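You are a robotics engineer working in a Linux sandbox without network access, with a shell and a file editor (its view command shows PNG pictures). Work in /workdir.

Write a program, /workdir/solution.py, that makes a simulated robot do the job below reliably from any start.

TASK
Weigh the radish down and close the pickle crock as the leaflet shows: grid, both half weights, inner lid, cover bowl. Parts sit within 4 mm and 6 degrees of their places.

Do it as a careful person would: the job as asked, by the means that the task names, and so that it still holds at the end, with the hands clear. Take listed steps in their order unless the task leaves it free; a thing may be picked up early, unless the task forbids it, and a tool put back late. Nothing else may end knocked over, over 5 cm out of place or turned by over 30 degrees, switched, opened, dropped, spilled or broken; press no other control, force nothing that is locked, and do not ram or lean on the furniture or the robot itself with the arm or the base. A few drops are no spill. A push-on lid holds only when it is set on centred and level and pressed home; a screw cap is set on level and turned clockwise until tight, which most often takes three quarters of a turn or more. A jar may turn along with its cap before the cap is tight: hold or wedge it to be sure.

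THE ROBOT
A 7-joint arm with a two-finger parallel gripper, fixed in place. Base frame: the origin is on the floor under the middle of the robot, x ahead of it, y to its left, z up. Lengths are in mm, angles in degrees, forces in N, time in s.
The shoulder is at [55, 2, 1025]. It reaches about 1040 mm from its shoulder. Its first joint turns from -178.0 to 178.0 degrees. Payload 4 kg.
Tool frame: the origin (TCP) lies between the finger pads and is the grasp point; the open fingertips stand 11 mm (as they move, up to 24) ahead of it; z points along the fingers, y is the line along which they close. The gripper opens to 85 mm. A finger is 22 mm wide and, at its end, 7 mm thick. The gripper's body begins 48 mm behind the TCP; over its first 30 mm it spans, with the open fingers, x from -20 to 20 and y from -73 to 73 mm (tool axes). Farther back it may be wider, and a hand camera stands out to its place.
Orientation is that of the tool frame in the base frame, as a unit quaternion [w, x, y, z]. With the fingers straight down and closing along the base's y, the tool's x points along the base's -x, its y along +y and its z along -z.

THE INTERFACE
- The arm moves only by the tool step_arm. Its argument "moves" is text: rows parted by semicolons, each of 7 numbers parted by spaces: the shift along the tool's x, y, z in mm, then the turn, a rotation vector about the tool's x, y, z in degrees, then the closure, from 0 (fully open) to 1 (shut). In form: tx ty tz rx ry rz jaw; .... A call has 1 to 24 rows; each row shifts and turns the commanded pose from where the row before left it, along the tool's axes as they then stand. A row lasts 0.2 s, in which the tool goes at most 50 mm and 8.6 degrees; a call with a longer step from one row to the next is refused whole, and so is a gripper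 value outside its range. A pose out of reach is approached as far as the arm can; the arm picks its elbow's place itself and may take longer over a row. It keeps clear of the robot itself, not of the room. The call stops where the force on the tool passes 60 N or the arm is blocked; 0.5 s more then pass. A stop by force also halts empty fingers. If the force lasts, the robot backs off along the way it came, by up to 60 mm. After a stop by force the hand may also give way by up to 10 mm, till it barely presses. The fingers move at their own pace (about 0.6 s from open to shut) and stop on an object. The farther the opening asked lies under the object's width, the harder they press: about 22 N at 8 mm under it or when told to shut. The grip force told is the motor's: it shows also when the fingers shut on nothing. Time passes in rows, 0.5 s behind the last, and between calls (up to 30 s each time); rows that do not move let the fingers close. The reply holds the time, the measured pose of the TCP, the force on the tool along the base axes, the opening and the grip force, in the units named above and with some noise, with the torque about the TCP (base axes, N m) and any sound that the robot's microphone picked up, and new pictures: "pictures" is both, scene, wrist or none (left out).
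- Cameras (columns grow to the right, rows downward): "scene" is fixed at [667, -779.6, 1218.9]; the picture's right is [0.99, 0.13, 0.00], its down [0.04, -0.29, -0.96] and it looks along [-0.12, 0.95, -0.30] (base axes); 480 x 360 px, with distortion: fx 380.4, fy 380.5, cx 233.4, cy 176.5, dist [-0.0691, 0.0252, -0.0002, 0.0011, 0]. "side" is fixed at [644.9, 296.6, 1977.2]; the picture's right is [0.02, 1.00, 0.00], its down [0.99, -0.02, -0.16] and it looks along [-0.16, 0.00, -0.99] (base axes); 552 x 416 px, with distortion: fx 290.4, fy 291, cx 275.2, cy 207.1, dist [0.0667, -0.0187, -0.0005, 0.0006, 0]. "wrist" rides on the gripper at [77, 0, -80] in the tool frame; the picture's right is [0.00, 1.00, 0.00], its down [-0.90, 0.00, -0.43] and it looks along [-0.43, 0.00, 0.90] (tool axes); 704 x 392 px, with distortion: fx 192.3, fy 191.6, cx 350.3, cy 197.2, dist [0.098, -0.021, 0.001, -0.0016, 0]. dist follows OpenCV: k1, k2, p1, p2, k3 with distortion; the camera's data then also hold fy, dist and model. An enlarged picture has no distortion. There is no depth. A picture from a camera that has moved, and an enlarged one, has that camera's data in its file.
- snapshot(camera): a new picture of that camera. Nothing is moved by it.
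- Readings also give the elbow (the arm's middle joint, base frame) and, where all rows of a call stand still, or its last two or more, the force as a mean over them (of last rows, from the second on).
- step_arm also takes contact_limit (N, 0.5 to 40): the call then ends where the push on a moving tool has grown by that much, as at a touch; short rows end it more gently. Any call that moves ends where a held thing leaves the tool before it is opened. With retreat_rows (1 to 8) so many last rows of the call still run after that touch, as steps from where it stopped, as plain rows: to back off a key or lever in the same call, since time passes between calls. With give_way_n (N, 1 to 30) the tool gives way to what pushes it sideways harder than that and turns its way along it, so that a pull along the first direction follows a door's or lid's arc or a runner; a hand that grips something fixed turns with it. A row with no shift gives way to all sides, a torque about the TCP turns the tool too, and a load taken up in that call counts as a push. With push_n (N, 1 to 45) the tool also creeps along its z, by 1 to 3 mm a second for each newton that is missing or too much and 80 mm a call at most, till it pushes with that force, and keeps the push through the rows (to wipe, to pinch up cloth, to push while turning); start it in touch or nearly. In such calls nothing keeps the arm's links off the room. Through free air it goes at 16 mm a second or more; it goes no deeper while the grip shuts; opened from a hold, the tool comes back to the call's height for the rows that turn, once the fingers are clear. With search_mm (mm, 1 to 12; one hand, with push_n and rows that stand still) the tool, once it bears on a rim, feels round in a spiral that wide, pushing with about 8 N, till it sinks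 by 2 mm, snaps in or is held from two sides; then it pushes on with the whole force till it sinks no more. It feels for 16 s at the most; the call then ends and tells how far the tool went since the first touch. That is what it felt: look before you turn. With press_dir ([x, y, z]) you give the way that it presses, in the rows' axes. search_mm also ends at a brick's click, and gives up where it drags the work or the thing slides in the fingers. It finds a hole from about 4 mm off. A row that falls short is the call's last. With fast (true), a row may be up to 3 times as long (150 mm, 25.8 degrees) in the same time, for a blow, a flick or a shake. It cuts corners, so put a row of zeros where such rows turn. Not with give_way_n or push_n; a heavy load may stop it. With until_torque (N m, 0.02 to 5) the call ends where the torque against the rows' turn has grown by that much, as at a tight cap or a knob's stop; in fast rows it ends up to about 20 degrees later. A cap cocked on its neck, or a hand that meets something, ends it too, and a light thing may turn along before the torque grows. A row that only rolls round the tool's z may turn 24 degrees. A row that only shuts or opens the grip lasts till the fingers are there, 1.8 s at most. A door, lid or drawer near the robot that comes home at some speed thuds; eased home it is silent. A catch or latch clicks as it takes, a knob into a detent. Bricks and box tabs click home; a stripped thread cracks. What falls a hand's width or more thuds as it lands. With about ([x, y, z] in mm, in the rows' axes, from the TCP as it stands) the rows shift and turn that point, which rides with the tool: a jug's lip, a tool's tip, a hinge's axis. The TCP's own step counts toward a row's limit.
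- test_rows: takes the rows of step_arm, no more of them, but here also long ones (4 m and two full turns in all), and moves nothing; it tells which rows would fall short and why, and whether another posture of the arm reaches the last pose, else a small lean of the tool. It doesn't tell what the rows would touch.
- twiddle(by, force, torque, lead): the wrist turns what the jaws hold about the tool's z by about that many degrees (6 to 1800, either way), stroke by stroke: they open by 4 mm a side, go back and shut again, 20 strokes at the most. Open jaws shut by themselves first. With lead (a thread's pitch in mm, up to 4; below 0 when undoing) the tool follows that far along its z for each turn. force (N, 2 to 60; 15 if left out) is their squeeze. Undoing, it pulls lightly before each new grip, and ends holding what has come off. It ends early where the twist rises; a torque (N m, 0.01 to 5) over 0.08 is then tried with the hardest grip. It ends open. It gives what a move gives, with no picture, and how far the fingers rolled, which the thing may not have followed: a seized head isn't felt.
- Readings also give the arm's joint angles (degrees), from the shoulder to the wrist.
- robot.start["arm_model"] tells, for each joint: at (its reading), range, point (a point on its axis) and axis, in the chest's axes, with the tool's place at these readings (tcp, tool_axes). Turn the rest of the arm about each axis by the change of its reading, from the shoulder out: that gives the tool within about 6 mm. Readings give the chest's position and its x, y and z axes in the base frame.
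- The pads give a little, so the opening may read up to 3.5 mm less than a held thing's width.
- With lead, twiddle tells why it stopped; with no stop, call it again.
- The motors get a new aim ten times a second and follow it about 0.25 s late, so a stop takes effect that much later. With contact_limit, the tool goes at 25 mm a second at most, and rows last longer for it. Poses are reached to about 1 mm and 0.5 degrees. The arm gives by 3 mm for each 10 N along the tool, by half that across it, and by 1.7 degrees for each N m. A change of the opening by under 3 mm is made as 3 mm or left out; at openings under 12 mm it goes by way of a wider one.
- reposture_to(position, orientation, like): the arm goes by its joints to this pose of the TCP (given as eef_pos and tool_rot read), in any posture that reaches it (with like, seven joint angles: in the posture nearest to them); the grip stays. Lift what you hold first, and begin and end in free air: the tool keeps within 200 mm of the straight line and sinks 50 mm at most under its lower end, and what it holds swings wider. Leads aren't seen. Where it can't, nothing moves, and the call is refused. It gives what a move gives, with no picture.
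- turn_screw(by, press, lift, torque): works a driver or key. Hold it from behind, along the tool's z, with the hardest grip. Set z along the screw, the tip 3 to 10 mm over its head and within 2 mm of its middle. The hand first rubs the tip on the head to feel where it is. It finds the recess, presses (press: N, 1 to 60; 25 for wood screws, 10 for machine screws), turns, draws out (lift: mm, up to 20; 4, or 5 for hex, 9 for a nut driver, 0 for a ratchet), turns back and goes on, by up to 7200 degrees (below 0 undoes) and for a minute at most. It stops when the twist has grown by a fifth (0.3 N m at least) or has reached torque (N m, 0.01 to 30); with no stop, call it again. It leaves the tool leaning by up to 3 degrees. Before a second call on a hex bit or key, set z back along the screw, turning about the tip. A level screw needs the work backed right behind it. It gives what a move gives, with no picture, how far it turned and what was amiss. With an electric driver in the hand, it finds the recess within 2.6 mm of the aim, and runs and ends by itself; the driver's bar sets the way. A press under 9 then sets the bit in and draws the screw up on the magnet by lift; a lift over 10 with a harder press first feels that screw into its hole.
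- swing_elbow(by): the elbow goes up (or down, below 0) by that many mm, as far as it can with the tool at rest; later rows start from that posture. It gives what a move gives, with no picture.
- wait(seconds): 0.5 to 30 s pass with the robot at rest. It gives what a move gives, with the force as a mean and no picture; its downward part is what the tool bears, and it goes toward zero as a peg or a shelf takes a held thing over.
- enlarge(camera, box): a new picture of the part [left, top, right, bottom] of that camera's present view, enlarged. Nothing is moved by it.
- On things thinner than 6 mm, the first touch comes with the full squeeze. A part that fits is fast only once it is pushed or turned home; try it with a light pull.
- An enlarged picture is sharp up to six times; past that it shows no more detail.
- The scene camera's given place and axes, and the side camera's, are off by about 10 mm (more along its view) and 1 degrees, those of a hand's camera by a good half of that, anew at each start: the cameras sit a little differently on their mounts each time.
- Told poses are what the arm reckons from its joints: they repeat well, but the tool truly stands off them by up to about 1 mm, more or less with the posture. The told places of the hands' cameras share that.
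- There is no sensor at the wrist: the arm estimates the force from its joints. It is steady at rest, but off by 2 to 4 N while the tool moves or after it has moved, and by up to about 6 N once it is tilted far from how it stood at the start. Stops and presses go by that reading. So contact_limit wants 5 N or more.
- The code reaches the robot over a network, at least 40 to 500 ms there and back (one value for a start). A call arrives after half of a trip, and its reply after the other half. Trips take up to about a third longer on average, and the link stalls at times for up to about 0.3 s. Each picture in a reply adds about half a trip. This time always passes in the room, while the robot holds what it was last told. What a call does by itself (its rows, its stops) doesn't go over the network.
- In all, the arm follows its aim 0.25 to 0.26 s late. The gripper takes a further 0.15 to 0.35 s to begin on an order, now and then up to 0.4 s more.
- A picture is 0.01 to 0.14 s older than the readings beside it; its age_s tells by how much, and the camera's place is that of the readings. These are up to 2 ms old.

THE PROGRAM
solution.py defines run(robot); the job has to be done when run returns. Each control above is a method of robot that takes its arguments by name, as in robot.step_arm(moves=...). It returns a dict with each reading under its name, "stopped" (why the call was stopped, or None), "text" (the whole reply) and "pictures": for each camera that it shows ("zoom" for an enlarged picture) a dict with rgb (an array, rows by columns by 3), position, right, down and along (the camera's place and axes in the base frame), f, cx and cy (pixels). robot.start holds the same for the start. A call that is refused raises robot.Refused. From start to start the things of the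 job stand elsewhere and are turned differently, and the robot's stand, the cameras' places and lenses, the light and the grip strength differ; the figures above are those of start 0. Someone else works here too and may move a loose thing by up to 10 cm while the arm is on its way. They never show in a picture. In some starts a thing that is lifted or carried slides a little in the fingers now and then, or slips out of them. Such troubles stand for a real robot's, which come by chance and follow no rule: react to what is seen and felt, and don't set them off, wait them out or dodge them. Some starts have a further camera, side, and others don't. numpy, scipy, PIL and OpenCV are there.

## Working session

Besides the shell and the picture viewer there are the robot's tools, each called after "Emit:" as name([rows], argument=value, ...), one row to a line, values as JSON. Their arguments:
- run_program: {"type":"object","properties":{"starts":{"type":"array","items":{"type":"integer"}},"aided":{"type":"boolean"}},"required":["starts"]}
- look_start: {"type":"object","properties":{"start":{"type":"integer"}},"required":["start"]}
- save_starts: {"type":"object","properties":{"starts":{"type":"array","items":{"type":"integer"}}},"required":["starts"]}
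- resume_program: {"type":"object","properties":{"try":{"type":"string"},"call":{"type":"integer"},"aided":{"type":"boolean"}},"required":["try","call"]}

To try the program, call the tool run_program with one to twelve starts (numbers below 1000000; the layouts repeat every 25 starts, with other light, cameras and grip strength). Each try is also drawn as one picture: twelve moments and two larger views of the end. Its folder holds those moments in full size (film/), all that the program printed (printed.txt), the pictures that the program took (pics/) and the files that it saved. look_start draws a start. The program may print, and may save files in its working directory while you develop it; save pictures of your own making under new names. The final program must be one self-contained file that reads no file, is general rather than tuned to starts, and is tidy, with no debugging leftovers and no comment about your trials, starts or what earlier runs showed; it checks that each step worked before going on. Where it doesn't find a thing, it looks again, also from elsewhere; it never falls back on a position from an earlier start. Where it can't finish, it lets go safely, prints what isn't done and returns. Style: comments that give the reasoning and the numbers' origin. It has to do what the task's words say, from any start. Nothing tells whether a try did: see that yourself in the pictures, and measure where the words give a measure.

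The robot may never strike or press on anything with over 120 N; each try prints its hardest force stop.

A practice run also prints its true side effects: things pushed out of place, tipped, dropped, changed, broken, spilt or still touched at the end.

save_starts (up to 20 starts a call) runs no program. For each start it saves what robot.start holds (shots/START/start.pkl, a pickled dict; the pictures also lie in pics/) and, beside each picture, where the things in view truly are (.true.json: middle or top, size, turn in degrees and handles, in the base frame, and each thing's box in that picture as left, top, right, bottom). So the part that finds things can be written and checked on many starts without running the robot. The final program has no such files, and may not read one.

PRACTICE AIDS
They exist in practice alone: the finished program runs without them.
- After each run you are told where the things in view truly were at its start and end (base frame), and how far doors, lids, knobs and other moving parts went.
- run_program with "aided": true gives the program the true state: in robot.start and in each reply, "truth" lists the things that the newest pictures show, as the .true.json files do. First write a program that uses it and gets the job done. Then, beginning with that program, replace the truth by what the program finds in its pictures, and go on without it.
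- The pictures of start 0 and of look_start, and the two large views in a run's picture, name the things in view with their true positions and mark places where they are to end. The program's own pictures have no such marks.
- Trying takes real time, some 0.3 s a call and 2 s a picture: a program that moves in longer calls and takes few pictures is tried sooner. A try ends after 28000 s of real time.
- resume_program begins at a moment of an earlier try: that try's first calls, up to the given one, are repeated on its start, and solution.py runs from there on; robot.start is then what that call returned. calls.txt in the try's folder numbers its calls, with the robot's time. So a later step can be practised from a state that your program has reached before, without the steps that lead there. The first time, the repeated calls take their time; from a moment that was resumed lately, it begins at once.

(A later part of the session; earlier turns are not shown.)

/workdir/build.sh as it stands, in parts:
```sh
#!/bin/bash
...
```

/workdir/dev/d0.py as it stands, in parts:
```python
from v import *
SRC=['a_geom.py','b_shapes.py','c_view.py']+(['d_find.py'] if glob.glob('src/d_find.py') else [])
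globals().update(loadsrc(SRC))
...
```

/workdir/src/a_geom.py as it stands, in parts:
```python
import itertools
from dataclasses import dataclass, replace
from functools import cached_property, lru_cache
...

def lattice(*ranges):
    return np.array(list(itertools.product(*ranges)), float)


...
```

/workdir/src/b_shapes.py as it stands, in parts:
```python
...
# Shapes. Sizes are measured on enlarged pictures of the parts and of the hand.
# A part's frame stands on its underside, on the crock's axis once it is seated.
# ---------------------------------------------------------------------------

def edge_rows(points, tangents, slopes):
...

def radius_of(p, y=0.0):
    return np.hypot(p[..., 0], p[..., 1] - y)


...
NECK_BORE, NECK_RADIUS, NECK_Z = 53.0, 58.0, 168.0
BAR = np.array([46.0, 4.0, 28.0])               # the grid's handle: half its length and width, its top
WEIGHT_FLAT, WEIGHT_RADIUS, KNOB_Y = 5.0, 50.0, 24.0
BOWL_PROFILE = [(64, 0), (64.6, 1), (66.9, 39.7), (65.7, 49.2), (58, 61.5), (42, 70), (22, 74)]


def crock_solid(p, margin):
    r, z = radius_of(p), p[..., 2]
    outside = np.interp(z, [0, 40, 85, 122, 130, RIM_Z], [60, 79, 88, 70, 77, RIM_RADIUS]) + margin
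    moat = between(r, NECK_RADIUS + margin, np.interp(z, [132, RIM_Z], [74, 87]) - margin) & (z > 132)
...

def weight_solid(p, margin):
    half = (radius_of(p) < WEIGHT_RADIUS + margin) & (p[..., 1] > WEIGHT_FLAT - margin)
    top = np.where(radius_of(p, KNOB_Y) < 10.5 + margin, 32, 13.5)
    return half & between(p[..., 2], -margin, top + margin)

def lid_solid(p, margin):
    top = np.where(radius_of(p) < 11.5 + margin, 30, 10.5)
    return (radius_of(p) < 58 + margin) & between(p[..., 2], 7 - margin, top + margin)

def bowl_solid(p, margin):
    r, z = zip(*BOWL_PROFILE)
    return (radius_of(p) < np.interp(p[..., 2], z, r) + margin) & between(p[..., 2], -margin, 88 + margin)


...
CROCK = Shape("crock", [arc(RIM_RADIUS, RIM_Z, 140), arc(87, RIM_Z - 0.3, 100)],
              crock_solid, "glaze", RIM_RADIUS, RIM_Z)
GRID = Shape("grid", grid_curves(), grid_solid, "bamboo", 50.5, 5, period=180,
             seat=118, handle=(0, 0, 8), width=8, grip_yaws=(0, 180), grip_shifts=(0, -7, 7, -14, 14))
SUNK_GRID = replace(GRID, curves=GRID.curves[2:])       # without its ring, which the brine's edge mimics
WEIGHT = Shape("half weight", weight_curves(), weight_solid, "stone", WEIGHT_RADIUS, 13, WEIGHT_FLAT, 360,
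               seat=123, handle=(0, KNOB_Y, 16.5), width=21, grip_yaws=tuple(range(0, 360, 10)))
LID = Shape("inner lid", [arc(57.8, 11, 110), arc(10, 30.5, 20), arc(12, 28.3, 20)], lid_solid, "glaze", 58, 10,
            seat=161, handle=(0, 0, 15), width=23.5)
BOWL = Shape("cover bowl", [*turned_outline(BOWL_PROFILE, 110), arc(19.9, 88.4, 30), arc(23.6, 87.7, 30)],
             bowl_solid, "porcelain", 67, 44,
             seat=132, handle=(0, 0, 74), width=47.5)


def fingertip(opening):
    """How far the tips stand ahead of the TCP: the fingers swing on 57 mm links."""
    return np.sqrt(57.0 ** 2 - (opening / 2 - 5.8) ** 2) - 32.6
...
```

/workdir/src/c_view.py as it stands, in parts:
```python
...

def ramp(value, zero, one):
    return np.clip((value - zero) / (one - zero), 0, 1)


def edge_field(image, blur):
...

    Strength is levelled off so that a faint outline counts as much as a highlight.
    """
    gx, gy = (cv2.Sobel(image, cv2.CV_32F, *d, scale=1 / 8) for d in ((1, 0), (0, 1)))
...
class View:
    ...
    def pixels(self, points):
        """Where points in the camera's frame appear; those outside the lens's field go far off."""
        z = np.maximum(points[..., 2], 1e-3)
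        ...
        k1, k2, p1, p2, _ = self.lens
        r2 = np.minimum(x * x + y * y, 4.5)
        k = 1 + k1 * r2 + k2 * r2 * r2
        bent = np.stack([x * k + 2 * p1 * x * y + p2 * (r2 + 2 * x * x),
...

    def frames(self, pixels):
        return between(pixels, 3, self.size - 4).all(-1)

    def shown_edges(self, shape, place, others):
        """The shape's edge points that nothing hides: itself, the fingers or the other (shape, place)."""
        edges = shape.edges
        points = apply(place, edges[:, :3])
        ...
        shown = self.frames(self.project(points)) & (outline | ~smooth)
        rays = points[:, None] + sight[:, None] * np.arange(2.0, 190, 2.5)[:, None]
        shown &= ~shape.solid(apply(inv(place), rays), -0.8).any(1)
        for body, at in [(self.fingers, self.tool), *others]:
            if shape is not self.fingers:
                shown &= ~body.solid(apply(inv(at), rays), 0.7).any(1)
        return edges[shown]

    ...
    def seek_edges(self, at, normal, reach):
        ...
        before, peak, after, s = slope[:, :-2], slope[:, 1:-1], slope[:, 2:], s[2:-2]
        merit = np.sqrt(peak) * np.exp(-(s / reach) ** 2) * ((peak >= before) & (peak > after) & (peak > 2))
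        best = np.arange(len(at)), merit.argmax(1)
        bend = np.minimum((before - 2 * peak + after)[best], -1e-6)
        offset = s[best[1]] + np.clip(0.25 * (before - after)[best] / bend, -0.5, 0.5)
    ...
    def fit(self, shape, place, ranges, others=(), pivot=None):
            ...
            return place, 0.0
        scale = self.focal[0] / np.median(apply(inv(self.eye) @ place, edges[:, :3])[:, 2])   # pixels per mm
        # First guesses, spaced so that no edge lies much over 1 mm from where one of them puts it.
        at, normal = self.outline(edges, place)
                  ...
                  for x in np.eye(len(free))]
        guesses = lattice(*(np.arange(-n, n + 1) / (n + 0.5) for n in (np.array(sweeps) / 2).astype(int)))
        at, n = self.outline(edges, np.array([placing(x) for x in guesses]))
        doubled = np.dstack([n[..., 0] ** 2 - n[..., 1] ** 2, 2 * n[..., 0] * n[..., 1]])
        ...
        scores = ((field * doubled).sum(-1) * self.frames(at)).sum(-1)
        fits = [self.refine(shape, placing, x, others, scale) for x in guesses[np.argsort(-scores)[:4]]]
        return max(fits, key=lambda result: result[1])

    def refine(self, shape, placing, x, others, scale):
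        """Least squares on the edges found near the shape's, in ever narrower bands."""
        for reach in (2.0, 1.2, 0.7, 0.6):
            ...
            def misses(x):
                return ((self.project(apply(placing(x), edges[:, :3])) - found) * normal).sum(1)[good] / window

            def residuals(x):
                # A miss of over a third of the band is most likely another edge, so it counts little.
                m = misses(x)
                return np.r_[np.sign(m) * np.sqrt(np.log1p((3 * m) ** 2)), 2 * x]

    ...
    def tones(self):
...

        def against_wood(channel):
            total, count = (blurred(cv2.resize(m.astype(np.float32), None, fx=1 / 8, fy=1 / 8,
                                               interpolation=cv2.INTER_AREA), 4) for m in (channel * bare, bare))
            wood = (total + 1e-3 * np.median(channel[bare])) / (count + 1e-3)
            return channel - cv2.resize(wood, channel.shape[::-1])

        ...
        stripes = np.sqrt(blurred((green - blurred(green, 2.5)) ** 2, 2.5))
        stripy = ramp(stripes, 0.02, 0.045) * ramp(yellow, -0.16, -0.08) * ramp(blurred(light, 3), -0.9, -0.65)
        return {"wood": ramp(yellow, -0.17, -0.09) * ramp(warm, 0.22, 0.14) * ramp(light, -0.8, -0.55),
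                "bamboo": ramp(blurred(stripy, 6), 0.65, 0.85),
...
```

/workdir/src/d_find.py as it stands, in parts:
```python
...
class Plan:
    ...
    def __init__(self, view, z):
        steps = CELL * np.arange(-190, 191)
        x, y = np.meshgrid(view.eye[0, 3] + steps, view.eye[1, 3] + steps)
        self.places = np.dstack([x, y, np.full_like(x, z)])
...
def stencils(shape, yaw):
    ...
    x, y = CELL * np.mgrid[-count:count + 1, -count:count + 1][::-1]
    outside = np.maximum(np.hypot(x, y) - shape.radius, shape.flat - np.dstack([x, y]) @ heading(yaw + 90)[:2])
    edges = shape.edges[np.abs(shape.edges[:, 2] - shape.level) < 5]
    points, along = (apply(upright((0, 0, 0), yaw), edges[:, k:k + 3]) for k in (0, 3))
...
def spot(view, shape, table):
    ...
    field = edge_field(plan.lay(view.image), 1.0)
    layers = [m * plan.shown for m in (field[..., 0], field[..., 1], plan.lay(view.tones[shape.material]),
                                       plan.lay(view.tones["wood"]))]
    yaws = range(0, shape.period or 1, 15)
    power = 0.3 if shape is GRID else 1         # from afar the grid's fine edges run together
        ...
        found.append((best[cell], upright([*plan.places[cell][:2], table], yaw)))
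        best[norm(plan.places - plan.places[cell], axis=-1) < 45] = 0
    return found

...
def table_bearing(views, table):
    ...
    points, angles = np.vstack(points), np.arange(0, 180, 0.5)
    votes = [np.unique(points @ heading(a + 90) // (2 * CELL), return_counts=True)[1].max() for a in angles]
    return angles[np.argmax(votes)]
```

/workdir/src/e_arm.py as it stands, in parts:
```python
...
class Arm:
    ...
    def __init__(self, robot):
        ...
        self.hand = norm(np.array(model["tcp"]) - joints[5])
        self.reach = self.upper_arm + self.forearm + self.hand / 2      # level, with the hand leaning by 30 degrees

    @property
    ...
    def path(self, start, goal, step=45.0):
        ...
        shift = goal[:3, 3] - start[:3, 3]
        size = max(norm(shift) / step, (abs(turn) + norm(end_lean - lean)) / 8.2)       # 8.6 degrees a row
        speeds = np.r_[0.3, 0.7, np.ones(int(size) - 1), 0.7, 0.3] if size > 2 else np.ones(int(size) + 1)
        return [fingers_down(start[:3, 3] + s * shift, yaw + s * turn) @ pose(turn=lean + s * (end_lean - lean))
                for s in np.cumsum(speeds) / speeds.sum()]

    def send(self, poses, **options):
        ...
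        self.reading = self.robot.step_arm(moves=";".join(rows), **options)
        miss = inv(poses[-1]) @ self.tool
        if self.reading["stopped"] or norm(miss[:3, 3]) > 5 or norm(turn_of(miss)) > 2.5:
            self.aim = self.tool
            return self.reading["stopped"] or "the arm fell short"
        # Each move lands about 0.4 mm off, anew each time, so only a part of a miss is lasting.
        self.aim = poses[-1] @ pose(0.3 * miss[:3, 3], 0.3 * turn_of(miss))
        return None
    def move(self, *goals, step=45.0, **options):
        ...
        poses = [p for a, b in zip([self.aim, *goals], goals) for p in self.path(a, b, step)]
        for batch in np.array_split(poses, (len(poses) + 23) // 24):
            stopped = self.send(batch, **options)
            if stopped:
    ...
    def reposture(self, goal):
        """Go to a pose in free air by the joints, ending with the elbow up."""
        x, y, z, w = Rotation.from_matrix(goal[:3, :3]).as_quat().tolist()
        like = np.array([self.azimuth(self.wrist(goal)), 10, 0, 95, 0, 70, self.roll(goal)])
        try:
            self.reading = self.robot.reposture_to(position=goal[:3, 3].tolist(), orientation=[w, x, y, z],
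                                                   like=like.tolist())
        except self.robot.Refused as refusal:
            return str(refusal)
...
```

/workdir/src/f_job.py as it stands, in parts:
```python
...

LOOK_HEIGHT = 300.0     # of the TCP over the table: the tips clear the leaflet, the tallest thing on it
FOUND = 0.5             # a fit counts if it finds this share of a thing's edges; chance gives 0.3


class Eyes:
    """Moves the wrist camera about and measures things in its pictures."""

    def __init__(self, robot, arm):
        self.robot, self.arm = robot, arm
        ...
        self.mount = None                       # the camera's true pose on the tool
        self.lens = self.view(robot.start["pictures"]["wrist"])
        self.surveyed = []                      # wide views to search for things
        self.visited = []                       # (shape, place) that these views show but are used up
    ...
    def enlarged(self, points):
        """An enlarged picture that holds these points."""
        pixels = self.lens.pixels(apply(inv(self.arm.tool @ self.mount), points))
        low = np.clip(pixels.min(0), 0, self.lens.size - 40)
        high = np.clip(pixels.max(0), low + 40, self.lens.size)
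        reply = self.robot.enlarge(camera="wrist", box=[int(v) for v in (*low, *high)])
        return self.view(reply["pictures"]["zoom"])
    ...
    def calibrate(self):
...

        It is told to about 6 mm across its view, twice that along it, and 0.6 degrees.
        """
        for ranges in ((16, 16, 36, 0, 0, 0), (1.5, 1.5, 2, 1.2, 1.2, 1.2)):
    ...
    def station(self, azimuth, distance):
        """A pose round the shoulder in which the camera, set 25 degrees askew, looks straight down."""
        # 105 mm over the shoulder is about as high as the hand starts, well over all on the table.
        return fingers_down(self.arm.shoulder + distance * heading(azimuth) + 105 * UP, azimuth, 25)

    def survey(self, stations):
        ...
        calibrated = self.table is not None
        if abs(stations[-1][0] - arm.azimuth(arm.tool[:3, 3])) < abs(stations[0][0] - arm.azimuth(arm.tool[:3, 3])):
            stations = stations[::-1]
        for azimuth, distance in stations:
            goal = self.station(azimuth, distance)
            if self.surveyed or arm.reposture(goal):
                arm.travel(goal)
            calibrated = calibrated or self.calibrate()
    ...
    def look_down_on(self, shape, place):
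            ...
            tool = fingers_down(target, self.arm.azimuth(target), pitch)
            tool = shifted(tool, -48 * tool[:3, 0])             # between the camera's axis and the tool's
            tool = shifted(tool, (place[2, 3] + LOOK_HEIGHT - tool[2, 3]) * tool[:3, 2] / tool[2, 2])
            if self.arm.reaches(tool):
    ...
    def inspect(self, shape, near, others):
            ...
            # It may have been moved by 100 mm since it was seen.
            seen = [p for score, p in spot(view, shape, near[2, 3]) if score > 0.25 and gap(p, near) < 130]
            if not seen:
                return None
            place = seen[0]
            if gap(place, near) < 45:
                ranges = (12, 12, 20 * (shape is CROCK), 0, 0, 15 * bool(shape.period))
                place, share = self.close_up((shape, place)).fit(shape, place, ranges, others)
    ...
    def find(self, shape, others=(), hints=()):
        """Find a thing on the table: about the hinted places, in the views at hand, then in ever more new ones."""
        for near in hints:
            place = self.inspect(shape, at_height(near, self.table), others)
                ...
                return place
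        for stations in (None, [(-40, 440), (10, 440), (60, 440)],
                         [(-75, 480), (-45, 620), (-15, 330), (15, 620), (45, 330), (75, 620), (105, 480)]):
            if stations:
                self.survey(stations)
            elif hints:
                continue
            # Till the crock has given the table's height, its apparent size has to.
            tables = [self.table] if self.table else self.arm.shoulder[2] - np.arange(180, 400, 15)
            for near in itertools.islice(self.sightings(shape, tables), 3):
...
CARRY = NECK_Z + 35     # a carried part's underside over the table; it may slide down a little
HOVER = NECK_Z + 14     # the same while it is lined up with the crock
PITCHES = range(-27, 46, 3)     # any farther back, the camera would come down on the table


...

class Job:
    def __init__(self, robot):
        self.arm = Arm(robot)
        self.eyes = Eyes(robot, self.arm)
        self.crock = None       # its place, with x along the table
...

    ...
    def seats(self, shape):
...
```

```bash
cd /workdir; rm -rf old/src_ctx4; cp -r src old/src_ctx4; python3 - <<'E'
import re
def edit(fn,pairs):
    s=open(fn).read()
    for a,b in pairs:
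        assert s.count(a)==1,(fn,a,s.count(a))
        s=s.replace(a,b)
    open(fn,'w').write(s)

edit('src/a_geom.py',[
('import itertools\n','''"""Close the pickle crock as its leaflet shows: grid, both half weights, inner lid, cover bowl.

The neck leaves the grid only 2.5 mm all round, and the fixed cameras are off by 10 mm. So all is
measured with the wrist camera, whose place on the hand is first corrected from the fingers in
its picture. Things are spotted by colour and outline in wide views, then measured by fitting a
model of their edges to an enlarged picture.

Each part is measured again just before it is gripped, and once more in the fingers together with
the crock, so that neither a moved thing nor a slide in the grip matters. It is lowered by touch,
released only when it bears at its seat's height, and then checked from above. Whenever a check
fails, the part is looked for anew and taken again.
"""

import itertools
'''),
('''def lattice(*ranges):
''','''def lattice(*ranges):
    """All combinations of these values, one to a row."""
'''),
])

edit('src/b_shapes.py',[
('''# A part's frame stands on its underside, on the crock's axis once it is seated.
''','''# A part's frame stands on its underside, on the crock's axis once it is seated.
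# The solids are rough bodies that only serve to tell what hides an edge.
'''),
('''def radius_of(p, y=0.0):
''','''def radius_of(p, y=0.0):
    """The points' distance from an upright axis through (0, y)."""
'''),
('''BAR = np.array([46.0, 4.0, 28.0])               # the grid's handle: half its length and width, its top
WEIGHT_FLAT, WEIGHT_RADIUS, KNOB_Y = 5.0, 50.0, 24.0
BOWL_PROFILE = [(64, 0), (64.6, 1), (66.9, 39.7), (65.7, 49.2), (58, 61.5), (42, 70), (22, 74)]
''','''BAR = np.array([46.0, 4.0, 28.0])               # the grid's handle: half length, half width, top
WEIGHT_FLAT, WEIGHT_RADIUS, KNOB_Y = 5.0, 50.0, 24.0        # a disc cut off at y = 5, and its knob
BOWL_PROFILE = [(64, 0), (64.6, 1), (66.9, 39.7), (65.7, 49.2), (58, 61.5), (42, 70), (22, 74)]
'''),
('''def crock_solid(p, margin):
''','''def crock_solid(p, margin):
    """A belly, the neck, and round the neck the flared moat, whose floor lies at 132 mm."""
'''),
('''def weight_solid(p, margin):
''','''def weight_solid(p, margin):
    """A slab 13.5 mm thick with a knob 21 mm across."""
'''),
('''def lid_solid(p, margin):
''','''def lid_solid(p, margin):
    """A disc with a knob; the 7 mm under the disc are the plug that centres it in the neck."""
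'''),
('''    r, z = zip(*BOWL_PROFILE)
    return (radius_of(p) < np.interp(p[..., 2], z, r) + margin) & between(p[..., 2], -margin, 88 + margin)
''','''    """It stands upside down, so its foot ring, up to 88 mm, is the handle."""
    (radii, heights), z = zip(*BOWL_PROFILE), p[..., 2]
    return (radius_of(p) < np.interp(z, heights, radii) + margin) & between(z, -margin, 88 + margin)
'''),
('''GRID = Shape("grid", grid_curves(), grid_solid, "bamboo", 50.5, 5, period=180,
             seat=118, handle=(0, 0, 8), width=8, grip_yaws=(0, 180), grip_shifts=(0, -7, 7, -14, 14))
SUNK_GRID = replace(GRID, curves=GRID.curves[2:])       # without its ring, which the brine's edge mimics
WEIGHT = Shape("half weight", weight_curves(), weight_solid, "stone", WEIGHT_RADIUS, 13, WEIGHT_FLAT, 360,
               seat=123, handle=(0, KNOB_Y, 16.5), width=21, grip_yaws=tuple(range(0, 360, 10)))
LID = Shape("inner lid", [arc(57.8, 11, 110), arc(10, 30.5, 20), arc(12, 28.3, 20)], lid_solid, "glaze", 58, 10,
            seat=161, handle=(0, 0, 15), width=23.5)
BOWL = Shape("cover bowl", [*turned_outline(BOWL_PROFILE, 110), arc(19.9, 88.4, 30), arc(23.6, 87.7, 30)],
             bowl_solid, "porcelain", 67, 44,
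             seat=132, handle=(0, 0, 74), width=47.5)
''','''GRID = Shape("grid", grid_curves(), grid_solid, "bamboo", radius=50.5, level=5, period=180,
             seat=118, handle=(0, 0, 8), width=8,
             grip_yaws=(0, 180), grip_shifts=(0, -7, 7, -14, 14))
SUNK_GRID = replace(GRID, curves=GRID.curves[2:])       # less its ring, which the brine's edge mimics
WEIGHT = Shape("half weight", weight_curves(), weight_solid, "stone", radius=WEIGHT_RADIUS, level=13,
               flat=WEIGHT_FLAT, period=360, seat=123, handle=(0, KNOB_Y, 16.5), width=21,
               grip_yaws=tuple(range(0, 360, 10)))
LID = Shape("inner lid", [arc(57.8, 11, 110), arc(10, 30.5, 20), arc(12, 28.3, 20)],
            lid_solid, "glaze", radius=58, level=10, seat=161, handle=(0, 0, 15), width=23.5)
BOWL = Shape("cover bowl",
             [*turned_outline(BOWL_PROFILE, 110), arc(19.9, 88.4, 30), arc(23.6, 87.7, 30)],
             bowl_solid, "porcelain", radius=67, level=44, seat=132, handle=(0, 0, 74), width=47.5)
'''),
('''              crock_solid, "glaze", RIM_RADIUS, RIM_Z)''','''              crock_solid, "glaze", radius=RIM_RADIUS, level=RIM_Z)'''),
('''    """How far the tips stand ahead of the TCP: the fingers swing on 57 mm links."""''',
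 '''    """How far the tips stand ahead of the TCP: on 57 mm links, from 11 mm open to 24 shut."""'''),
])

edit('src/c_view.py',[
('''def ramp(value, zero, one):
''','''def ramp(value, zero, one):
    """A soft threshold: 0 and 1 at and beyond the values so named."""
'''),
('''    Strength is levelled off so that a faint outline counts as much as a highlight.
''','''    Strength is levelled off above the grain's (a slope of about 2 a pixel), so that a faint
    outline counts as much as a highlight.
'''),
('''        r2 = np.minimum(x * x + y * y, 4.5)
''','''        r2 = np.minimum(x * x + y * y, 4.5)         # beyond the corners the lens's formula folds back
'''),
('''        """Where points in the camera's frame appear; those outside the lens's field go far off."""''',
 '''        """Where points in the camera's frame appear."""'''),
('''    def frames(self, pixels):
''','''    def frames(self, pixels):
        """Which pixel positions lie inside the picture."""
'''),
('''        """The shape's edge points that nothing hides: itself, the fingers or the other (shape, place)."""
''','''        """The shape's edge points that neither it, the fingers nor the others (shape, place) hide."""
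'''),
('''        rays = points[:, None] + sight[:, None] * np.arange(2.0, 190, 2.5)[:, None]
        shown &= ~shape.solid(apply(inv(place), rays), -0.8).any(1)
        for body, at in [(self.fingers, self.tool), *others]:
            if shape is not self.fingers:
                shown &= ~body.solid(apply(inv(at), rays), 0.7).any(1)
''','''        # Walk along each line of sight. The shape is shrunk so as not to hide its own surface,
        # and the others are grown so that their edges are not taken for its.
        rays = points[:, None] + sight[:, None] * np.arange(2.0, 190, 2.5)[:, None]
        shown &= ~shape.solid(apply(inv(place), rays), -0.8).any(1)
        if shape is not self.fingers:
            for body, at in [(self.fingers, self.tool), *others]:
                shown &= ~body.solid(apply(inv(at), rays), 0.7).any(1)
'''),
('''        merit = np.sqrt(peak) * np.exp(-(s / reach) ** 2) * ((peak >= before) & (peak > after) & (peak > 2))
        best = np.arange(len(at)), merit.argmax(1)
        bend =''','''        is_edge = (peak >= before) & (peak > after) & (peak > 2)        # steeper than the grain
        merit = np.sqrt(peak) * np.exp(-(s / reach) ** 2) * is_edge
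        best = np.arange(len(at)), merit.argmax(1)
        # A parabola through the three steepest samples places the edge between them.
        bend ='''),
('''        scale = self.focal[0] / np.median(apply(inv(self.eye) @ place, edges[:, :3])[:, 2])   # pixels per mm
''','''        depth = np.median(apply(inv(self.eye) @ place, edges[:, :3])[:, 2])
        scale = self.focal[0] / depth               # pixels per mm
'''),
('''        guesses = lattice(*(np.arange(-n, n + 1) / (n + 0.5) for n in (np.array(sweeps) / 2).astype(int)))
''','''        counts = [int(sweep / 2) for sweep in sweeps]
        guesses = lattice(*(np.arange(-n, n + 1) / (n + 0.5) for n in counts))
'''),
('''        fits = [self.refine(shape, placing, x, others, scale) for x in guesses[np.argsort(-scores)[:4]]]
''','''        likeliest = guesses[np.argsort(-scores)[:4]]
        fits = [self.refine(shape, placing, x, others, scale) for x in likeliest]
'''),
('''        """Least squares on the edges found near the shape's, in ever narrower bands."""''',
 '''        """Least squares on the edges found near the shape's, in bands that narrow to 0.6 mm."""'''),
('''                return ((self.project(apply(placing(x), edges[:, :3])) - found) * normal).sum(1)[good] / window
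''','''                off = self.project(apply(placing(x), edges[:, :3])) - found
                return (off * normal).sum(1)[good] / window
'''),
('''                # A miss of over a third of the band is most likely another edge, so it counts little.
''','''                # A miss of over a third of the band is most likely another edge, so it counts little.
                # A weak pull towards the first place holds what the picture leaves open.
'''),
('''        def against_wood(channel):
            total, count = (blurred(cv2.resize(m.astype(np.float32), None, fx=1 / 8, fy=1 / 8,
                                               interpolation=cv2.INTER_AREA), 4) for m in (channel * bare, bare))
            wood = (total + 1e-3 * np.median(channel[bare])) / (count + 1e-3)
''','''        def local_mean(image):
            small = cv2.resize(np.float32(image), None, fx=1 / 8, fy=1 / 8, interpolation=cv2.INTER_AREA)
            return blurred(small, 4)

        def against_wood(channel):
            # Far from any bare wood, that of the whole picture stands in.
            total = local_mean(channel * bare) + 1e-3 * np.median(channel[bare])
            wood = total / (local_mean(bare) + 1e-3)
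'''),
('''        stripy = ramp(stripes, 0.02, 0.045) * ramp(yellow, -0.16, -0.08) * ramp(blurred(light, 3), -0.9, -0.65)
''','''        woody = ramp(yellow, -0.16, -0.08) * ramp(blurred(light, 3), -0.9, -0.65)
        stripy = ramp(stripes, 0.02, 0.045) * woody
'''),
])

edit('src/d_find.py',[
('''    outside = np.maximum(np.hypot(x, y) - shape.radius, shape.flat - np.dstack([x, y]) @ heading(yaw + 90)[:2])
''','''    own_y = np.dstack([x, y]) @ heading(yaw + 90)[:2]
    outside = np.maximum(np.hypot(x, y) - shape.radius, shape.flat - own_y)
'''),
('''        steps = CELL * np.arange(-190, 191)
''','''        steps = CELL * np.arange(-190, 191)         # farther off than 570 mm the view is too slanted
'''),
('''    layers = [m * plan.shown for m in (field[..., 0], field[..., 1], plan.lay(view.tones[shape.material]),
                                       plan.lay(view.tones["wood"]))]
''','''    material, wood = (plan.lay(view.tones[name]) for name in (shape.material, "wood"))
    layers = [m * plan.shown for m in (field[..., 0], field[..., 1], material, wood)]
'''),
('''        best[norm(plan.places - plan.places[cell], axis=-1) < 45] = 0
''','''        best[norm(plan.places - plan.places[cell], axis=-1) < 45] = 0       # the smallest part's width
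'''),
('''    votes = [np.unique(points @ heading(a + 90) // (2 * CELL), return_counts=True)[1].max() for a in angles]
''','''    strips = (points @ heading(angle + 90) // (2 * CELL) for angle in angles)
    votes = [np.unique(strip, return_counts=True)[1].max() for strip in strips]
'''),
])

edit('src/e_arm.py',[
('''        self.reach = self.upper_arm + self.forearm + self.hand / 2      # level, with the hand leaning by 30 degrees
''','''        self.reach = self.upper_arm + self.forearm + self.hand / 2      # the hand leaning by 30 degrees
'''),
('''        size = max(norm(shift) / step, (abs(turn) + norm(end_lean - lean)) / 8.2)       # 8.6 degrees a row
        speeds = np.r_[0.3, 0.7, np.ones(int(size) - 1), 0.7, 0.3] if size > 2 else np.ones(int(size) + 1)
        return [fingers_down(start[:3, 3] + s * shift, yaw + s * turn) @ pose(turn=lean + s * (end_lean - lean))
                for s in np.cumsum(speeds) / speeds.sum()]
''','''        tip = end_lean - lean
        # A row may go 50 mm and turn by 8.6 degrees.
        size = max(norm(shift) / step, (abs(turn) + norm(tip)) / 8.2)
        rows = int(size) + 1
        speeds = np.r_[0.3, 0.7, np.ones(rows - 2), 0.7, 0.3] if size > 2 else np.ones(rows)
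        return [fingers_down(start[:3, 3] + s * shift, yaw + s * turn) @ pose(turn=lean + s * tip)
                for s in np.cumsum(speeds) / speeds.sum()]
'''),
('''        miss = inv(poses[-1]) @ self.tool
''','''        # Poses are reached to about 1 mm and 0.5 degrees; five times that is a real shortfall.
        miss = inv(poses[-1]) @ self.tool
'''),
('''        # Each move lands about 0.4 mm off, anew each time, so only a part of a miss is lasting.
''','''        # Most of a small miss is scatter that comes anew with each move, so only a part is corrected.
'''),
('''        for batch in np.array_split(poses, (len(poses) + 23) // 24):
''','''        for batch in np.array_split(poses, (len(poses) + 23) // 24):        # a call takes 24 rows
'''),
('''        like = np.array([self.azimuth(self.wrist(goal)), 10, 0, 95, 0, 70, self.roll(goal)])
        try:
            self.reading = self.robot.reposture_to(position=goal[:3, 3].tolist(), orientation=[w, x, y, z],
                                                   like=like.tolist())
''','''        like = np.array([self.azimuth(self.wrist(goal)), 10, 0, 95, 0, 70, self.roll(goal)])
        try:
            self.reading = self.robot.reposture_to(
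                position=goal[:3, 3].tolist(), orientation=[w, x, y, z], like=like.tolist())
'''),
('''        """Go to a pose in free air by the joints, ending with the elbow up."""''',
 '''        """Go to a pose in free air by the joints, ending with the whole arm in one upright plane."""'''),
])

edit('src/f_job.py',[
('''LOOK_HEIGHT = 300.0     # of the TCP over the table: the tips clear the leaflet, the tallest thing on it
FOUND = 0.5             # a fit counts if it finds this share of a thing's edges; chance gives 0.3
''','''LOOK_HEIGHT = 300.0     # of the TCP over the table: the tips clear the leaflet, the tallest thing
FOUND = 0.5             # a fit counts if it finds this share of the edges; wood grain mimics 0.3

# Where to search from, as (azimuth, distance) round the shoulder. A view covers some 800 mm, so
# three span the reach ahead of the robot. The second round looks from elsewhere and farther aside.
SURVEYS = ([(-40, 440), (10, 440), (60, 440)],
           [(-75, 480), (-45, 620), (-15, 330), (15, 620), (45, 330), (75, 620), (105, 480)])
'''),
('''        self.lens = self.view(robot.start["pictures"]["wrist"])
''','''        self.whole = self.view(robot.start["pictures"]["wrist"])        # for the full picture's pixels
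'''),
('''        pixels = self.lens.pixels(apply(inv(self.arm.tool @ self.mount), points))
        low = np.clip(pixels.min(0), 0, self.lens.size - 40)
        high = np.clip(pixels.max(0), low + 40, self.lens.size)
''','''        pixels = self.whole.pixels(apply(inv(self.arm.tool @ self.mount), points))
        low = np.clip(pixels.min(0), 0, self.whole.size - 40)
        high = np.clip(pixels.max(0), low + 40, self.whole.size)
'''),
('''        It is told to about 6 mm across its view, twice that along it, and 0.6 degrees.
''','''        It is told to about 6 mm across its view, twice that along it, and 0.6 degrees. The first
        fit spans nearly three times these shifts; the second, on a better picture, adds the turns.
'''),
('''        # 105 mm over the shoulder is about as high as the hand starts, well over all on the table.
''','''        # 105 mm over the shoulder is the hand's height at rest, well over all on the table.
'''),
('''        if abs(stations[-1][0] - arm.azimuth(arm.tool[:3, 3])) < abs(stations[0][0] - arm.azimuth(arm.tool[:3, 3])):
            stations = stations[::-1]
''','''        if arm.azimuth(arm.tool[:3, 3]) > (stations[0][0] + stations[-1][0]) / 2:
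            stations = stations[::-1]
'''),
('''            if self.surveyed or arm.reposture(goal):
''','''            if self.surveyed or arm.reposture(goal):        # the first move also sets the elbow up
'''),
('''            tool = shifted(tool, -48 * tool[:3, 0])             # between the camera's axis and the tool's
''','''            # The thing comes between the tool's axis and the camera, which is 77 mm off it.
            tool = shifted(tool, -48 * tool[:3, 0])
'''),
('''            seen = [p for score, p in spot(view, shape, near[2, 3]) if score > 0.25 and gap(p, near) < 130]
''','''            seen = [place for score, place in spot(view, shape, near[2, 3])
                    if score > 0.25 and gap(place, near) < 130]
'''),
('''            if gap(place, near) < 45:
                ranges''','''            if gap(place, near) < 45:           # else the fingers may hide it: look again from over it
                # Spotting is good to a few cells and to its steps in height and turn.
                ranges'''),
('''        """Find a thing on the table: about the hinted places, in the views at hand, then in ever more new ones."""
''','''        """Find a thing on the table: about the hinted places or in the views at hand, then in new ones."""
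'''),
('''        for stations in (None, [(-40, 440), (10, 440), (60, 440)],
                         [(-75, 480), (-45, 620), (-15, 330), (15, 620), (45, 330), (75, 620), (105, 480)]):
            if stations:
                self.survey(stations)
            elif hints:
                continue
            # Till the crock has given the table's height, its apparent size has to.
''','''        for stations in SURVEYS if hints else (None, *SURVEYS):
            if stations:
                self.survey(stations)
            # Till the crock has given the table's height, all heights of a work top are tried.
'''),
('''PITCHES = range(-27, 46, 3)     # any farther back, the camera would come down on the table
''','''# Leans of the hand between its pads. They give it reach, and keep its body off the neck while it
# holds a weight's knob, which is off centre. Below -27 the camera would come too near the table.
PITCHES = range(-27, 46, 3)
'''),
('''class Job:
    def __init__''','''class Job:
    """Plans, makes and checks the moves that bring each part into the crock."""

    def __init__'''),
('''        self.taken = None       # (shape, the hand's way up from where it can go back) while a part is held
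''','''        self.taken = None       # while a part is held: (shape, the way up from where it may be put back)
'''),
('''            return [self.crock @ upright(shape.seat * UP, yaw) for yaw in range(0, 360, shape.period or 30)]
''','''            yaws = range(0, 360, shape.period or 30)
            return [self.crock @ upright(shape.seat * UP, yaw) for yaw in yaws]
'''),
('''        room = np.max([NECK_BORE - radius_of(p), radius_of(p) - RIM_RADIUS - 1, p[:, 2] - NECK_Z], axis=0)
''','''        r = radius_of(p)
        room = np.max([NECK_BORE - r, r - RIM_RADIUS - 1, p[:, 2] - NECK_Z], axis=0)
'''),
('''            if room < 1.5 or not arm.reaches(place @ grip):
''','''            if room < SPARE or not arm.reaches(place @ grip):
'''),
('''            if (self.room(seat @ grip, leaving) > 1.5 and all(map(arm.reaches, [*way, over, seat @ grip]))
                    and all(map(arm.reaches, arm.path(way[-1], over)))):
''','''            if (self.room(seat @ grip, leaving) > SPARE
                    and all(map(arm.reaches, [*way, over, seat @ grip]))
                    and all(map(arm.reaches, arm.path(way[-1], over)))):
'''),
('''HOVER = NECK_Z + 14     # the same while it is lined up with the crock
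''','''HOVER = NECK_Z + 14     # the same while it is lined up with the crock
SPARE = 1.5             # the least room for the hand: poses are reached to about 1 mm
'''),
('''        # Down by touch, in case something has been moved; a last look with the tips 25 mm over the handle.
''','''        # Down by touch, in case something has been moved, for a last look from 25 mm over the handle.
        # The force reading is off by up to 6 N, so the limits for a touch are no lower than that.
'''),
('''        if arm.tool[2, 3] > way[0][2, 3] + 6:
''','''        if arm.tool[2, 3] > way[0][2, 3] + 6:               # a lower touch leaves enough of it to grip
'''),
('''            lined_up = gap(place, hover) < 2 and norm(turn_of(inv(hover) @ place)) < 2 and place[2, 3] < hover[2, 3] + 6
''','''            # The last correction is left unchecked only if it is small: 2 mm aside and 2 degrees.
            lined_up = (gap(place, hover) < 2 and norm(turn_of(inv(hover) @ place)) < 2
                        and place[2, 3] < hover[2, 3] + 6)
'''),
('''            if touched and arm.tool[2, 3] < seated[2, 3] + 3.5:
''','''            if touched and arm.tool[2, 3] < seated[2, 3] + 3.5:         # within the task's 4 mm
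'''),
('''            # The other parts' edges are much like those under them, so their colour has to agree too.
''','''            # The other parts' edges are much like those under them, so their colour has to agree too.
            # The lid needs most of it, as the open neck's shade is nearly as dark as its glaze.
'''),
('''        for _ in range(7):
            try:''','''        for _ in range(8):
            try:'''),
])
E
./build.sh dev && awk 'length>106{print FILENAME": "FNR": "length": "$0}' src/*.py; python3 - <<'E'
import ast,re
s=''.join(open('/workdir/src/'+f).read() for f in sorted(__import__('os').listdir('/workdir/src')) if f.endswith('.py'))
t=ast.parse(s)
names=[n.name for n in ast.walk(t) if isinstance(n,(ast.FunctionDef,ast.ClassDef))]+[x.id for n in t.body if isinstance(n,ast.Assign) for y in n.targets for x in ast.walk(y) if isinstance(x,ast.Name)]+[a.asname or a.name for n in t.body if isinstance(n,(ast.Import,ast.ImportFrom)) for a in n.names]
for n in names:
    if len(re.findall(r'\b'+n+r'\b',s))<2: print('unused',n)
for n in set(re.findall(r'self\.(\w+) =',s)):
    if len(re.findall(r'\.'+n+r'\b',s))<2: print('unused attr',n)
E
```

```text
src/f_job.py: 131: 107:         """Find a thing on the table: about the hinted places or in the views at hand, then in new ones."""
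src/f_job.py: 380: 109:                 arm.move(at_height(arm.aim, max(arm.aim[2, 3], way[2][2, 3] + 10)), shifted(way[2], 10 * UP))
unused __post_init__
```

```bash
cd /workdir; python3 - <<'E'
def edit(fn,pairs):
    s=open(fn).read()
    for a,b in pairs:
        assert s.count(a)==1,(fn,a,s.count(a))
        s=s.replace(a,b)
    open(fn,'w').write(s)
edit('src/f_job.py',[
('''"""Find a thing on the table: about the hinted places or in the views at hand, then in new ones."""''',
 '''"""Find a thing: about the hinted places or else in the views at hand, then in new ones."""'''),
('''                arm.move(at_height(arm.aim, max(arm.aim[2, 3], way[2][2, 3] + 10)), shifted(way[2], 10 * UP))
''','''                over = shifted(way[2], 10 * UP)
                arm.move(at_height(arm.aim, max(arm.aim[2, 3], over[2, 3])), over)
'''),
])
E
./build.sh dev
```

```text
(no output)
```

Emit:
run_program(starts=[4000])

```text
start 4000: the program ran to its end; ended at 265 s after 137 calls; force stops 0; side effects: none; picture: runs/028_start4000/film.png
truly, at the start (base frame, mm): bamboo grid middle [271.0, 277.0, 754.0], turned 91.0 degrees; half weight middle [383.0, 413.0, 756.0], turned 43.0 degrees; half weight middle [103.0, 477.0, 756.0], turned -79.0 degrees; inner lid middle [705.0, 168.0, 755.0], turned -124.0 degrees; cover bowl middle [836.0, 21.0, 784.0], turned 167.0 degrees
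truly, at the end (base frame, mm): bamboo grid middle [515.0, 305.0, 872.0], turned -45.0 degrees; half weight middle [537.0, 325.0, 879.0], turned -45.0 degrees; half weight middle [495.0, 284.0, 879.0], turned 134.0 degrees; inner lid middle [516.0, 304.0, 916.0], turned -79.0 degrees; cover bowl middle [516.0, 305.0, 916.0], turned -145.0 degrees; pickle crock middle [516.0, 304.0, 824.0], turned -45.0 degrees
Trouble with the grid: it is no longer where it was.
The radish is weighed down and the crock is closed.
```

Emit:
run_program(starts=[4001,4002,4003,4004,4005,4006,4007,4008,4009,4010,4011,4012])

```text
start 4001: the program ran to its end; ended at 248 s after 138 calls; force stops 0; side effects: none; picture: runs/029_start4001/film.png
truly, at the start (base frame, mm): bamboo grid middle [365.0, 351.0, 754.0], turned -65.0 degrees; half weight middle [503.0, 287.0, 756.0], turned 9.0 degrees; half weight middle [376.0, 496.0, 756.0], turned -11.0 degrees; inner lid middle [339.0, -71.0, 755.0], turned -35.0 degrees; cover bowl middle [492.0, -407.0, 784.0], turned -19.0 degrees
truly, at the end (base frame, mm): half weight middle [502.0, 0.0, 879.0], turned 90.0 degrees; half weight middle [558.0, 0.0, 879.0], turned -90.0 degrees; inner lid middle [530.0, 0.0, 916.0], turned -10.0 degrees; cover bowl middle [530.0, 0.0, 916.0], turned 11.0 degrees; pickle crock middle [530.0, 0.0, 824.0], turned -90.0 degrees
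Trouble with the half weight: it is no longer where it was.
The radish is weighed down and the crock is closed.

start 4002: the program ran to its end; ended at 264 s after 139 calls; force stops 0; side effects: none; picture: runs/029_start4002/film.png
truly, at the start (base frame, mm): bamboo grid middle [249.0, 444.0, 754.0], turned -25.0 degrees; half weight middle [250.0, 631.0, 756.0], turned 24.0 degrees; half weight middle [123.0, 590.0, 756.0], turned 98.0 degrees; inner lid middle [320.0, 207.0, 755.0], turned -171.0 degrees; cover bowl middle [601.0, 75.0, 784.0], turned 97.0 degrees; pickle crock middle [445.0, 375.0, 824.0], turned -45.0 degrees
truly, at the end (base frame, mm): bamboo grid middle [447.0, 376.0, 872.0], turned 135.0 degrees; half weight middle [466.0, 395.0, 879.0], turned -45.0 degrees; half weight middle [426.0, 356.0, 879.0], turned 135.0 degrees; inner lid middle [445.0, 375.0, 916.0], turned -156.0 degrees; cover bowl middle [445.0, 374.0, 916.0], turned 142.0 degrees; pickle crock middle [445.0, 375.0, 824.0], turned -45.0 degrees
Trouble with the half weight: it is no longer where it was.
The radish is weighed down and the crock is closed.

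start 4003: the program ran to its end; ended at 262 s after 138 calls; force stops 0; side effects: none; picture: runs/029_start4003/film.png
truly, at the start (base frame, mm): bamboo grid middle [161.0, 485.0, 754.0], turned 114.0 degrees; half weight middle [321.0, 539.0, 756.0], turned -110.0 degrees; half weight middle [19.0, 611.0, 756.0], turned 115.0 degrees; inner lid middle [323.0, 305.0, 755.0], turned 163.0 degrees; cover bowl middle [547.0, 247.0, 784.0], turned 103.0 degrees; pickle crock middle [445.0, 446.0, 824.0], turned -45.0 degrees
truly, at the end (base frame, mm): bamboo grid middle [446.0, 446.0, 872.0], turned 135.0 degrees; half weight middle [426.0, 426.0, 879.0], turned 135.0 degrees; half weight middle [466.0, 466.0, 879.0], turned -45.0 degrees; inner lid middle [445.0, 446.0, 916.0], turned 118.0 degrees; cover bowl middle [445.0, 446.0, 916.0], turned 118.0 degrees; pickle crock middle [445.0, 446.0, 824.0], turned -45.0 degrees
Trouble with the half weight: the fingers read 0 mm, so they do not hold its handle.
The radish is weighed down and the crock is closed.

start 4004: the program ran to its end; ended at 227 s after 123 calls; force stops 0; side effects: none; picture: runs/029_start4004/film.png
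truly, at the start (base frame, mm): bamboo grid middle [505.0, 185.0, 754.0], turned -77.0 degrees; half weight middle [498.0, 335.0, 756.0], turned 62.0 degrees; half weight middle [381.0, 481.0, 756.0], turned 49.0 degrees; inner lid middle [410.0, -280.0, 755.0], turned 60.0 degrees; cover bowl middle [576.0, -326.0, 784.0], turned 93.0 degrees
truly, at the end (base frame, mm): bamboo grid middle [579.0, 1.0, 872.0], turned 90.0 degrees; half weight middle [551.0, 0.0, 879.0], turned 90.0 degrees; half weight middle [607.0, 0.0, 879.0], turned -91.0 degrees; inner lid middle [581.0, 0.0, 916.0], turned 84.0 degrees; cover bowl middle [581.0, 0.0, 916.0], turned 123.0 degrees; pickle crock middle [580.0, 0.0, 824.0], turned -90.0 degrees
The radish is weighed down and the crock is closed.

start 4005: the program ran to its end; ended at 242 s after 134 calls; force stops 0; side effects: none; picture: runs/029_start4005/film.png
truly, at the start (base frame, mm): bamboo grid middle [517.0, 216.0, 754.0], turned -71.0 degrees; half weight middle [347.0, 34.0, 756.0], turned -164.0 degrees; half weight middle [413.0, 437.0, 756.0], turned -148.0 degrees; inner lid middle [344.0, -111.0, 755.0], turned 143.0 degrees; cover bowl middle [452.0, -319.0, 784.0], turned -125.0 degrees; pickle crock middle [530.0, 0.0, 824.0], turned -90.0 degrees
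truly, at the end (base frame, mm): bamboo grid middle [530.0, 0.0, 872.0], turned -90.0 degrees; half weight middle [559.0, 0.0, 879.0], turned -90.0 degrees; half weight middle [503.0, 0.0, 879.0], turned 90.0 degrees; inner lid middle [530.0, 0.0, 916.0], turned 173.0 degrees; cover bowl middle [530.0, 0.0, 916.0], turned -95.0 degrees; pickle crock middle [530.0, 0.0, 824.0], turned -90.0 degrees
Trouble with the grid: it is no longer where it was.
The radish is weighed down and the crock is closed.

start 4006: the program ran to its end; ended at 258 s after 135 calls; force stops 0; side effects: none; picture: runs/029_start4006/film.png
truly, at the start (base frame, mm): bamboo grid middle [446.0, 55.0, 754.0], turned 96.0 degrees; half weight middle [544.0, 196.0, 756.0], turned -78.0 degrees; half weight middle [492.0, 319.0, 756.0], turned 135.0 degrees; inner lid middle [546.0, -351.0, 755.0], turned -80.0 degrees; cover bowl middle [543.0, -583.0, 784.0], turned 68.0 degrees; pickle crock middle [480.0, -150.0, 824.0], turned -90.0 degrees
truly, at the end (base frame, mm): bamboo grid middle [481.0, -151.0, 872.0], turned -90.0 degrees; half weight middle [510.0, -150.0, 879.0], turned -90.0 degrees; half weight middle [453.0, -150.0, 879.0], turned 90.0 degrees; inner lid middle [481.0, -150.0, 916.0], turned -80.0 degrees; cover bowl middle [480.0, -150.0, 916.0], turned 98.0 degrees; pickle crock middle [480.0, -150.0, 824.0], turned -90.0 degrees
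Trouble with the half weight: it is no longer where it was.
The radish is weighed down and the crock is closed.

start 4007: the program ran to its end; ended at 290 s after 135 calls; force stops 0; side effects: none; picture: runs/029_start4007/film.png
truly, at the start (base frame, mm): bamboo grid middle [437.0, -25.0, 754.0], turned -173.0 degrees; half weight middle [661.0, 146.0, 756.0], turned 171.0 degrees; half weight middle [462.0, 246.0, 756.0], turned 113.0 degrees; inner lid middle [562.0, -223.0, 755.0], turned -178.0 degrees; cover bowl middle [492.0, -427.0, 784.0], turned 176.0 degrees; pickle crock middle [630.0, 0.0, 824.0], turned -90.0 degrees
truly, at the end (base frame, mm): bamboo grid middle [631.0, 0.0, 872.0], turned 90.0 degrees; half weight middle [601.0, 0.0, 879.0], turned 89.0 degrees; half weight middle [659.0, -2.0, 879.0], turned -91.0 degrees; inner lid middle [630.0, 0.0, 916.0], turned -148.0 degrees; cover bowl middle [629.0, 0.0, 916.0], turned -154.0 degrees; pickle crock middle [630.0, 0.0, 824.0], turned -90.0 degrees
Trouble with the half weight: it is no longer where it was.
The radish is weighed down and the crock is closed.

start 4008: the program ran to its end; ended at 331 s after 157 calls; force stops 0; side effects: none; picture: runs/029_start4008/film.png
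truly, at the start (base frame, mm): bamboo grid middle [293.0, -110.0, 754.0], turned -102.0 degrees; half weight middle [411.0, 145.0, 756.0], turned 150.0 degrees; half weight middle [363.0, 278.0, 756.0], turned 47.0 degrees; inner lid middle [392.0, -355.0, 755.0], turned 58.0 degrees; cover bowl middle [444.0, -530.0, 784.0], turned -97.0 degrees; pickle crock middle [480.0, -150.0, 824.0], turned -90.0 degrees
truly, at the end (base frame, mm): bamboo grid middle [480.0, -150.0, 872.0], turned -90.0 degrees; half weight middle [509.0, -150.0, 879.0], turned -90.0 degrees; half weight middle [453.0, -150.0, 879.0], turned 90.0 degrees; inner lid middle [480.0, -150.0, 916.0], turned 88.0 degrees; cover bowl middle [481.0, -150.0, 916.0], turned -67.0 degrees; pickle crock middle [480.0, -150.0, 824.0], turned -90.0 degrees
The grid stopped 8 mm over its seat.
Trouble with the half weight: it is no longer where it was.
Trouble with the half weight: the fingers read 0 mm, so they do not hold its handle.
The radish is weighed down and the crock is closed.

start 4009: the program ran to its end; ended at 348 s after 160 calls; force stops 0; side effects: none; picture: runs/029_start4009/film.png
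truly, at the start (base frame, mm): bamboo grid middle [247.0, 359.0, 754.0], turned 79.0 degrees; half weight middle [327.0, 503.0, 756.0], turned 128.0 degrees; half weight middle [56.0, 508.0, 756.0], turned -48.0 degrees; inner lid middle [517.0, 38.0, 755.0], turned 10.0 degrees; cover bowl middle [693.0, 136.0, 784.0], turned 66.0 degrees; pickle crock middle [516.0, 304.0, 824.0], turned -45.0 degrees
truly, at the end (base frame, mm): bamboo grid middle [516.0, 305.0, 872.0], turned -45.0 degrees; half weight middle [536.0, 325.0, 879.0], turned -45.0 degrees; half weight middle [495.0, 284.0, 879.0], turned 135.0 degrees; inner lid middle [516.0, 304.0, 916.0], turned 55.0 degrees; cover bowl middle [517.0, 305.0, 916.0], turned 109.0 degrees; pickle crock middle [516.0, 304.0, 824.0], turned -45.0 degrees
The grid stopped 4 mm over its seat.
Trouble with the half weight: the fingers read 0 mm, so they do not hold its handle.
Trouble with the half weight: it is no longer where it was.
The radish is weighed down and the crock is closed.

start 4010: the program ran to its end; ended at 212 s after 122 calls; force stops 0; side effects: none; picture: runs/029_start4010/film.png
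truly, at the start (base frame, mm): bamboo grid middle [272.0, 291.0, 754.0], turned 83.0 degrees; half weight middle [171.0, 549.0, 756.0], turned -12.0 degrees; half weight middle [137.0, 722.0, 756.0], turned 57.0 degrees; inner lid middle [387.0, 111.0, 755.0], turned -21.0 degrees; cover bowl middle [602.0, 10.0, 784.0], turned 122.0 degrees; pickle crock middle [410.0, 410.0, 824.0], turned -45.0 degrees
truly, at the end (base frame, mm): bamboo grid middle [410.0, 410.0, 872.0], turned 135.0 degrees; half weight middle [431.0, 431.0, 879.0], turned -45.0 degrees; half weight middle [389.0, 390.0, 879.0], turned 135.0 degrees; inner lid middle [411.0, 411.0, 916.0], turned -6.0 degrees; cover bowl middle [410.0, 410.0, 916.0], turned 167.0 degrees; pickle crock middle [410.0, 410.0, 824.0], turned -45.0 degrees
The radish is weighed down and the crock is closed.

start 4011: the program ran to its end; ended at 247 s after 138 calls; force stops 0; side effects: none; picture: runs/029_start4011/film.png
truly, at the start (base frame, mm): bamboo grid middle [217.0, 399.0, 754.0], turned 73.0 degrees; half weight middle [355.0, 517.0, 756.0], turned -90.0 degrees; half weight middle [120.0, 492.0, 756.0], turned 22.0 degrees; inner lid middle [363.0, 135.0, 755.0], turned -22.0 degrees; cover bowl middle [721.0, -10.0, 784.0], turned 132.0 degrees; pickle crock middle [445.0, 375.0, 824.0], turned -45.0 degrees
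truly, at the end (base frame, mm): bamboo grid middle [445.0, 376.0, 872.0], turned -45.0 degrees; half weight middle [426.0, 356.0, 879.0], turned 135.0 degrees; half weight middle [466.0, 396.0, 879.0], turned -45.0 degrees; inner lid middle [446.0, 375.0, 916.0], turned -10.0 degrees; cover bowl middle [445.0, 375.0, 916.0], turned 177.0 degrees; pickle crock middle [445.0, 375.0, 824.0], turned -45.0 degrees
Trouble with the grid: the fingers read 0 mm, so they do not hold its handle.
The radish is weighed down and the crock is closed.

start 4012: the program ran to its end; ended at 235 s after 135 calls; force stops 0; side effects: none; picture: runs/029_start4012/film.png
truly, at the start (base frame, mm): bamboo grid middle [308.0, 69.0, 754.0], turned 96.0 degrees; half weight middle [399.0, 213.0, 756.0], turned 62.0 degrees; half weight middle [328.0, 379.0, 756.0], turned -30.0 degrees; inner lid middle [331.0, -351.0, 755.0], turned -37.0 degrees; cover bowl middle [552.0, -313.0, 784.0], turned -73.0 degrees; pickle crock middle [480.0, -100.0, 824.0], turned -90.0 degrees
truly, at the end (base frame, mm): bamboo grid middle [480.0, -100.0, 872.0], turned -90.0 degrees; half weight middle [451.0, -100.0, 879.0], turned 90.0 degrees; half weight middle [509.0, -100.0, 879.0], turned -89.0 degrees; inner lid middle [481.0, -100.0, 916.0], turned 24.0 degrees; cover bowl middle [480.0, -100.0, 916.0], turned -42.0 degrees; pickle crock middle [480.0, -100.0, 824.0], turned -90.0 degrees
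Trouble with the half weight: it is no longer where it was.
The radish is weighed down and the crock is closed.
```

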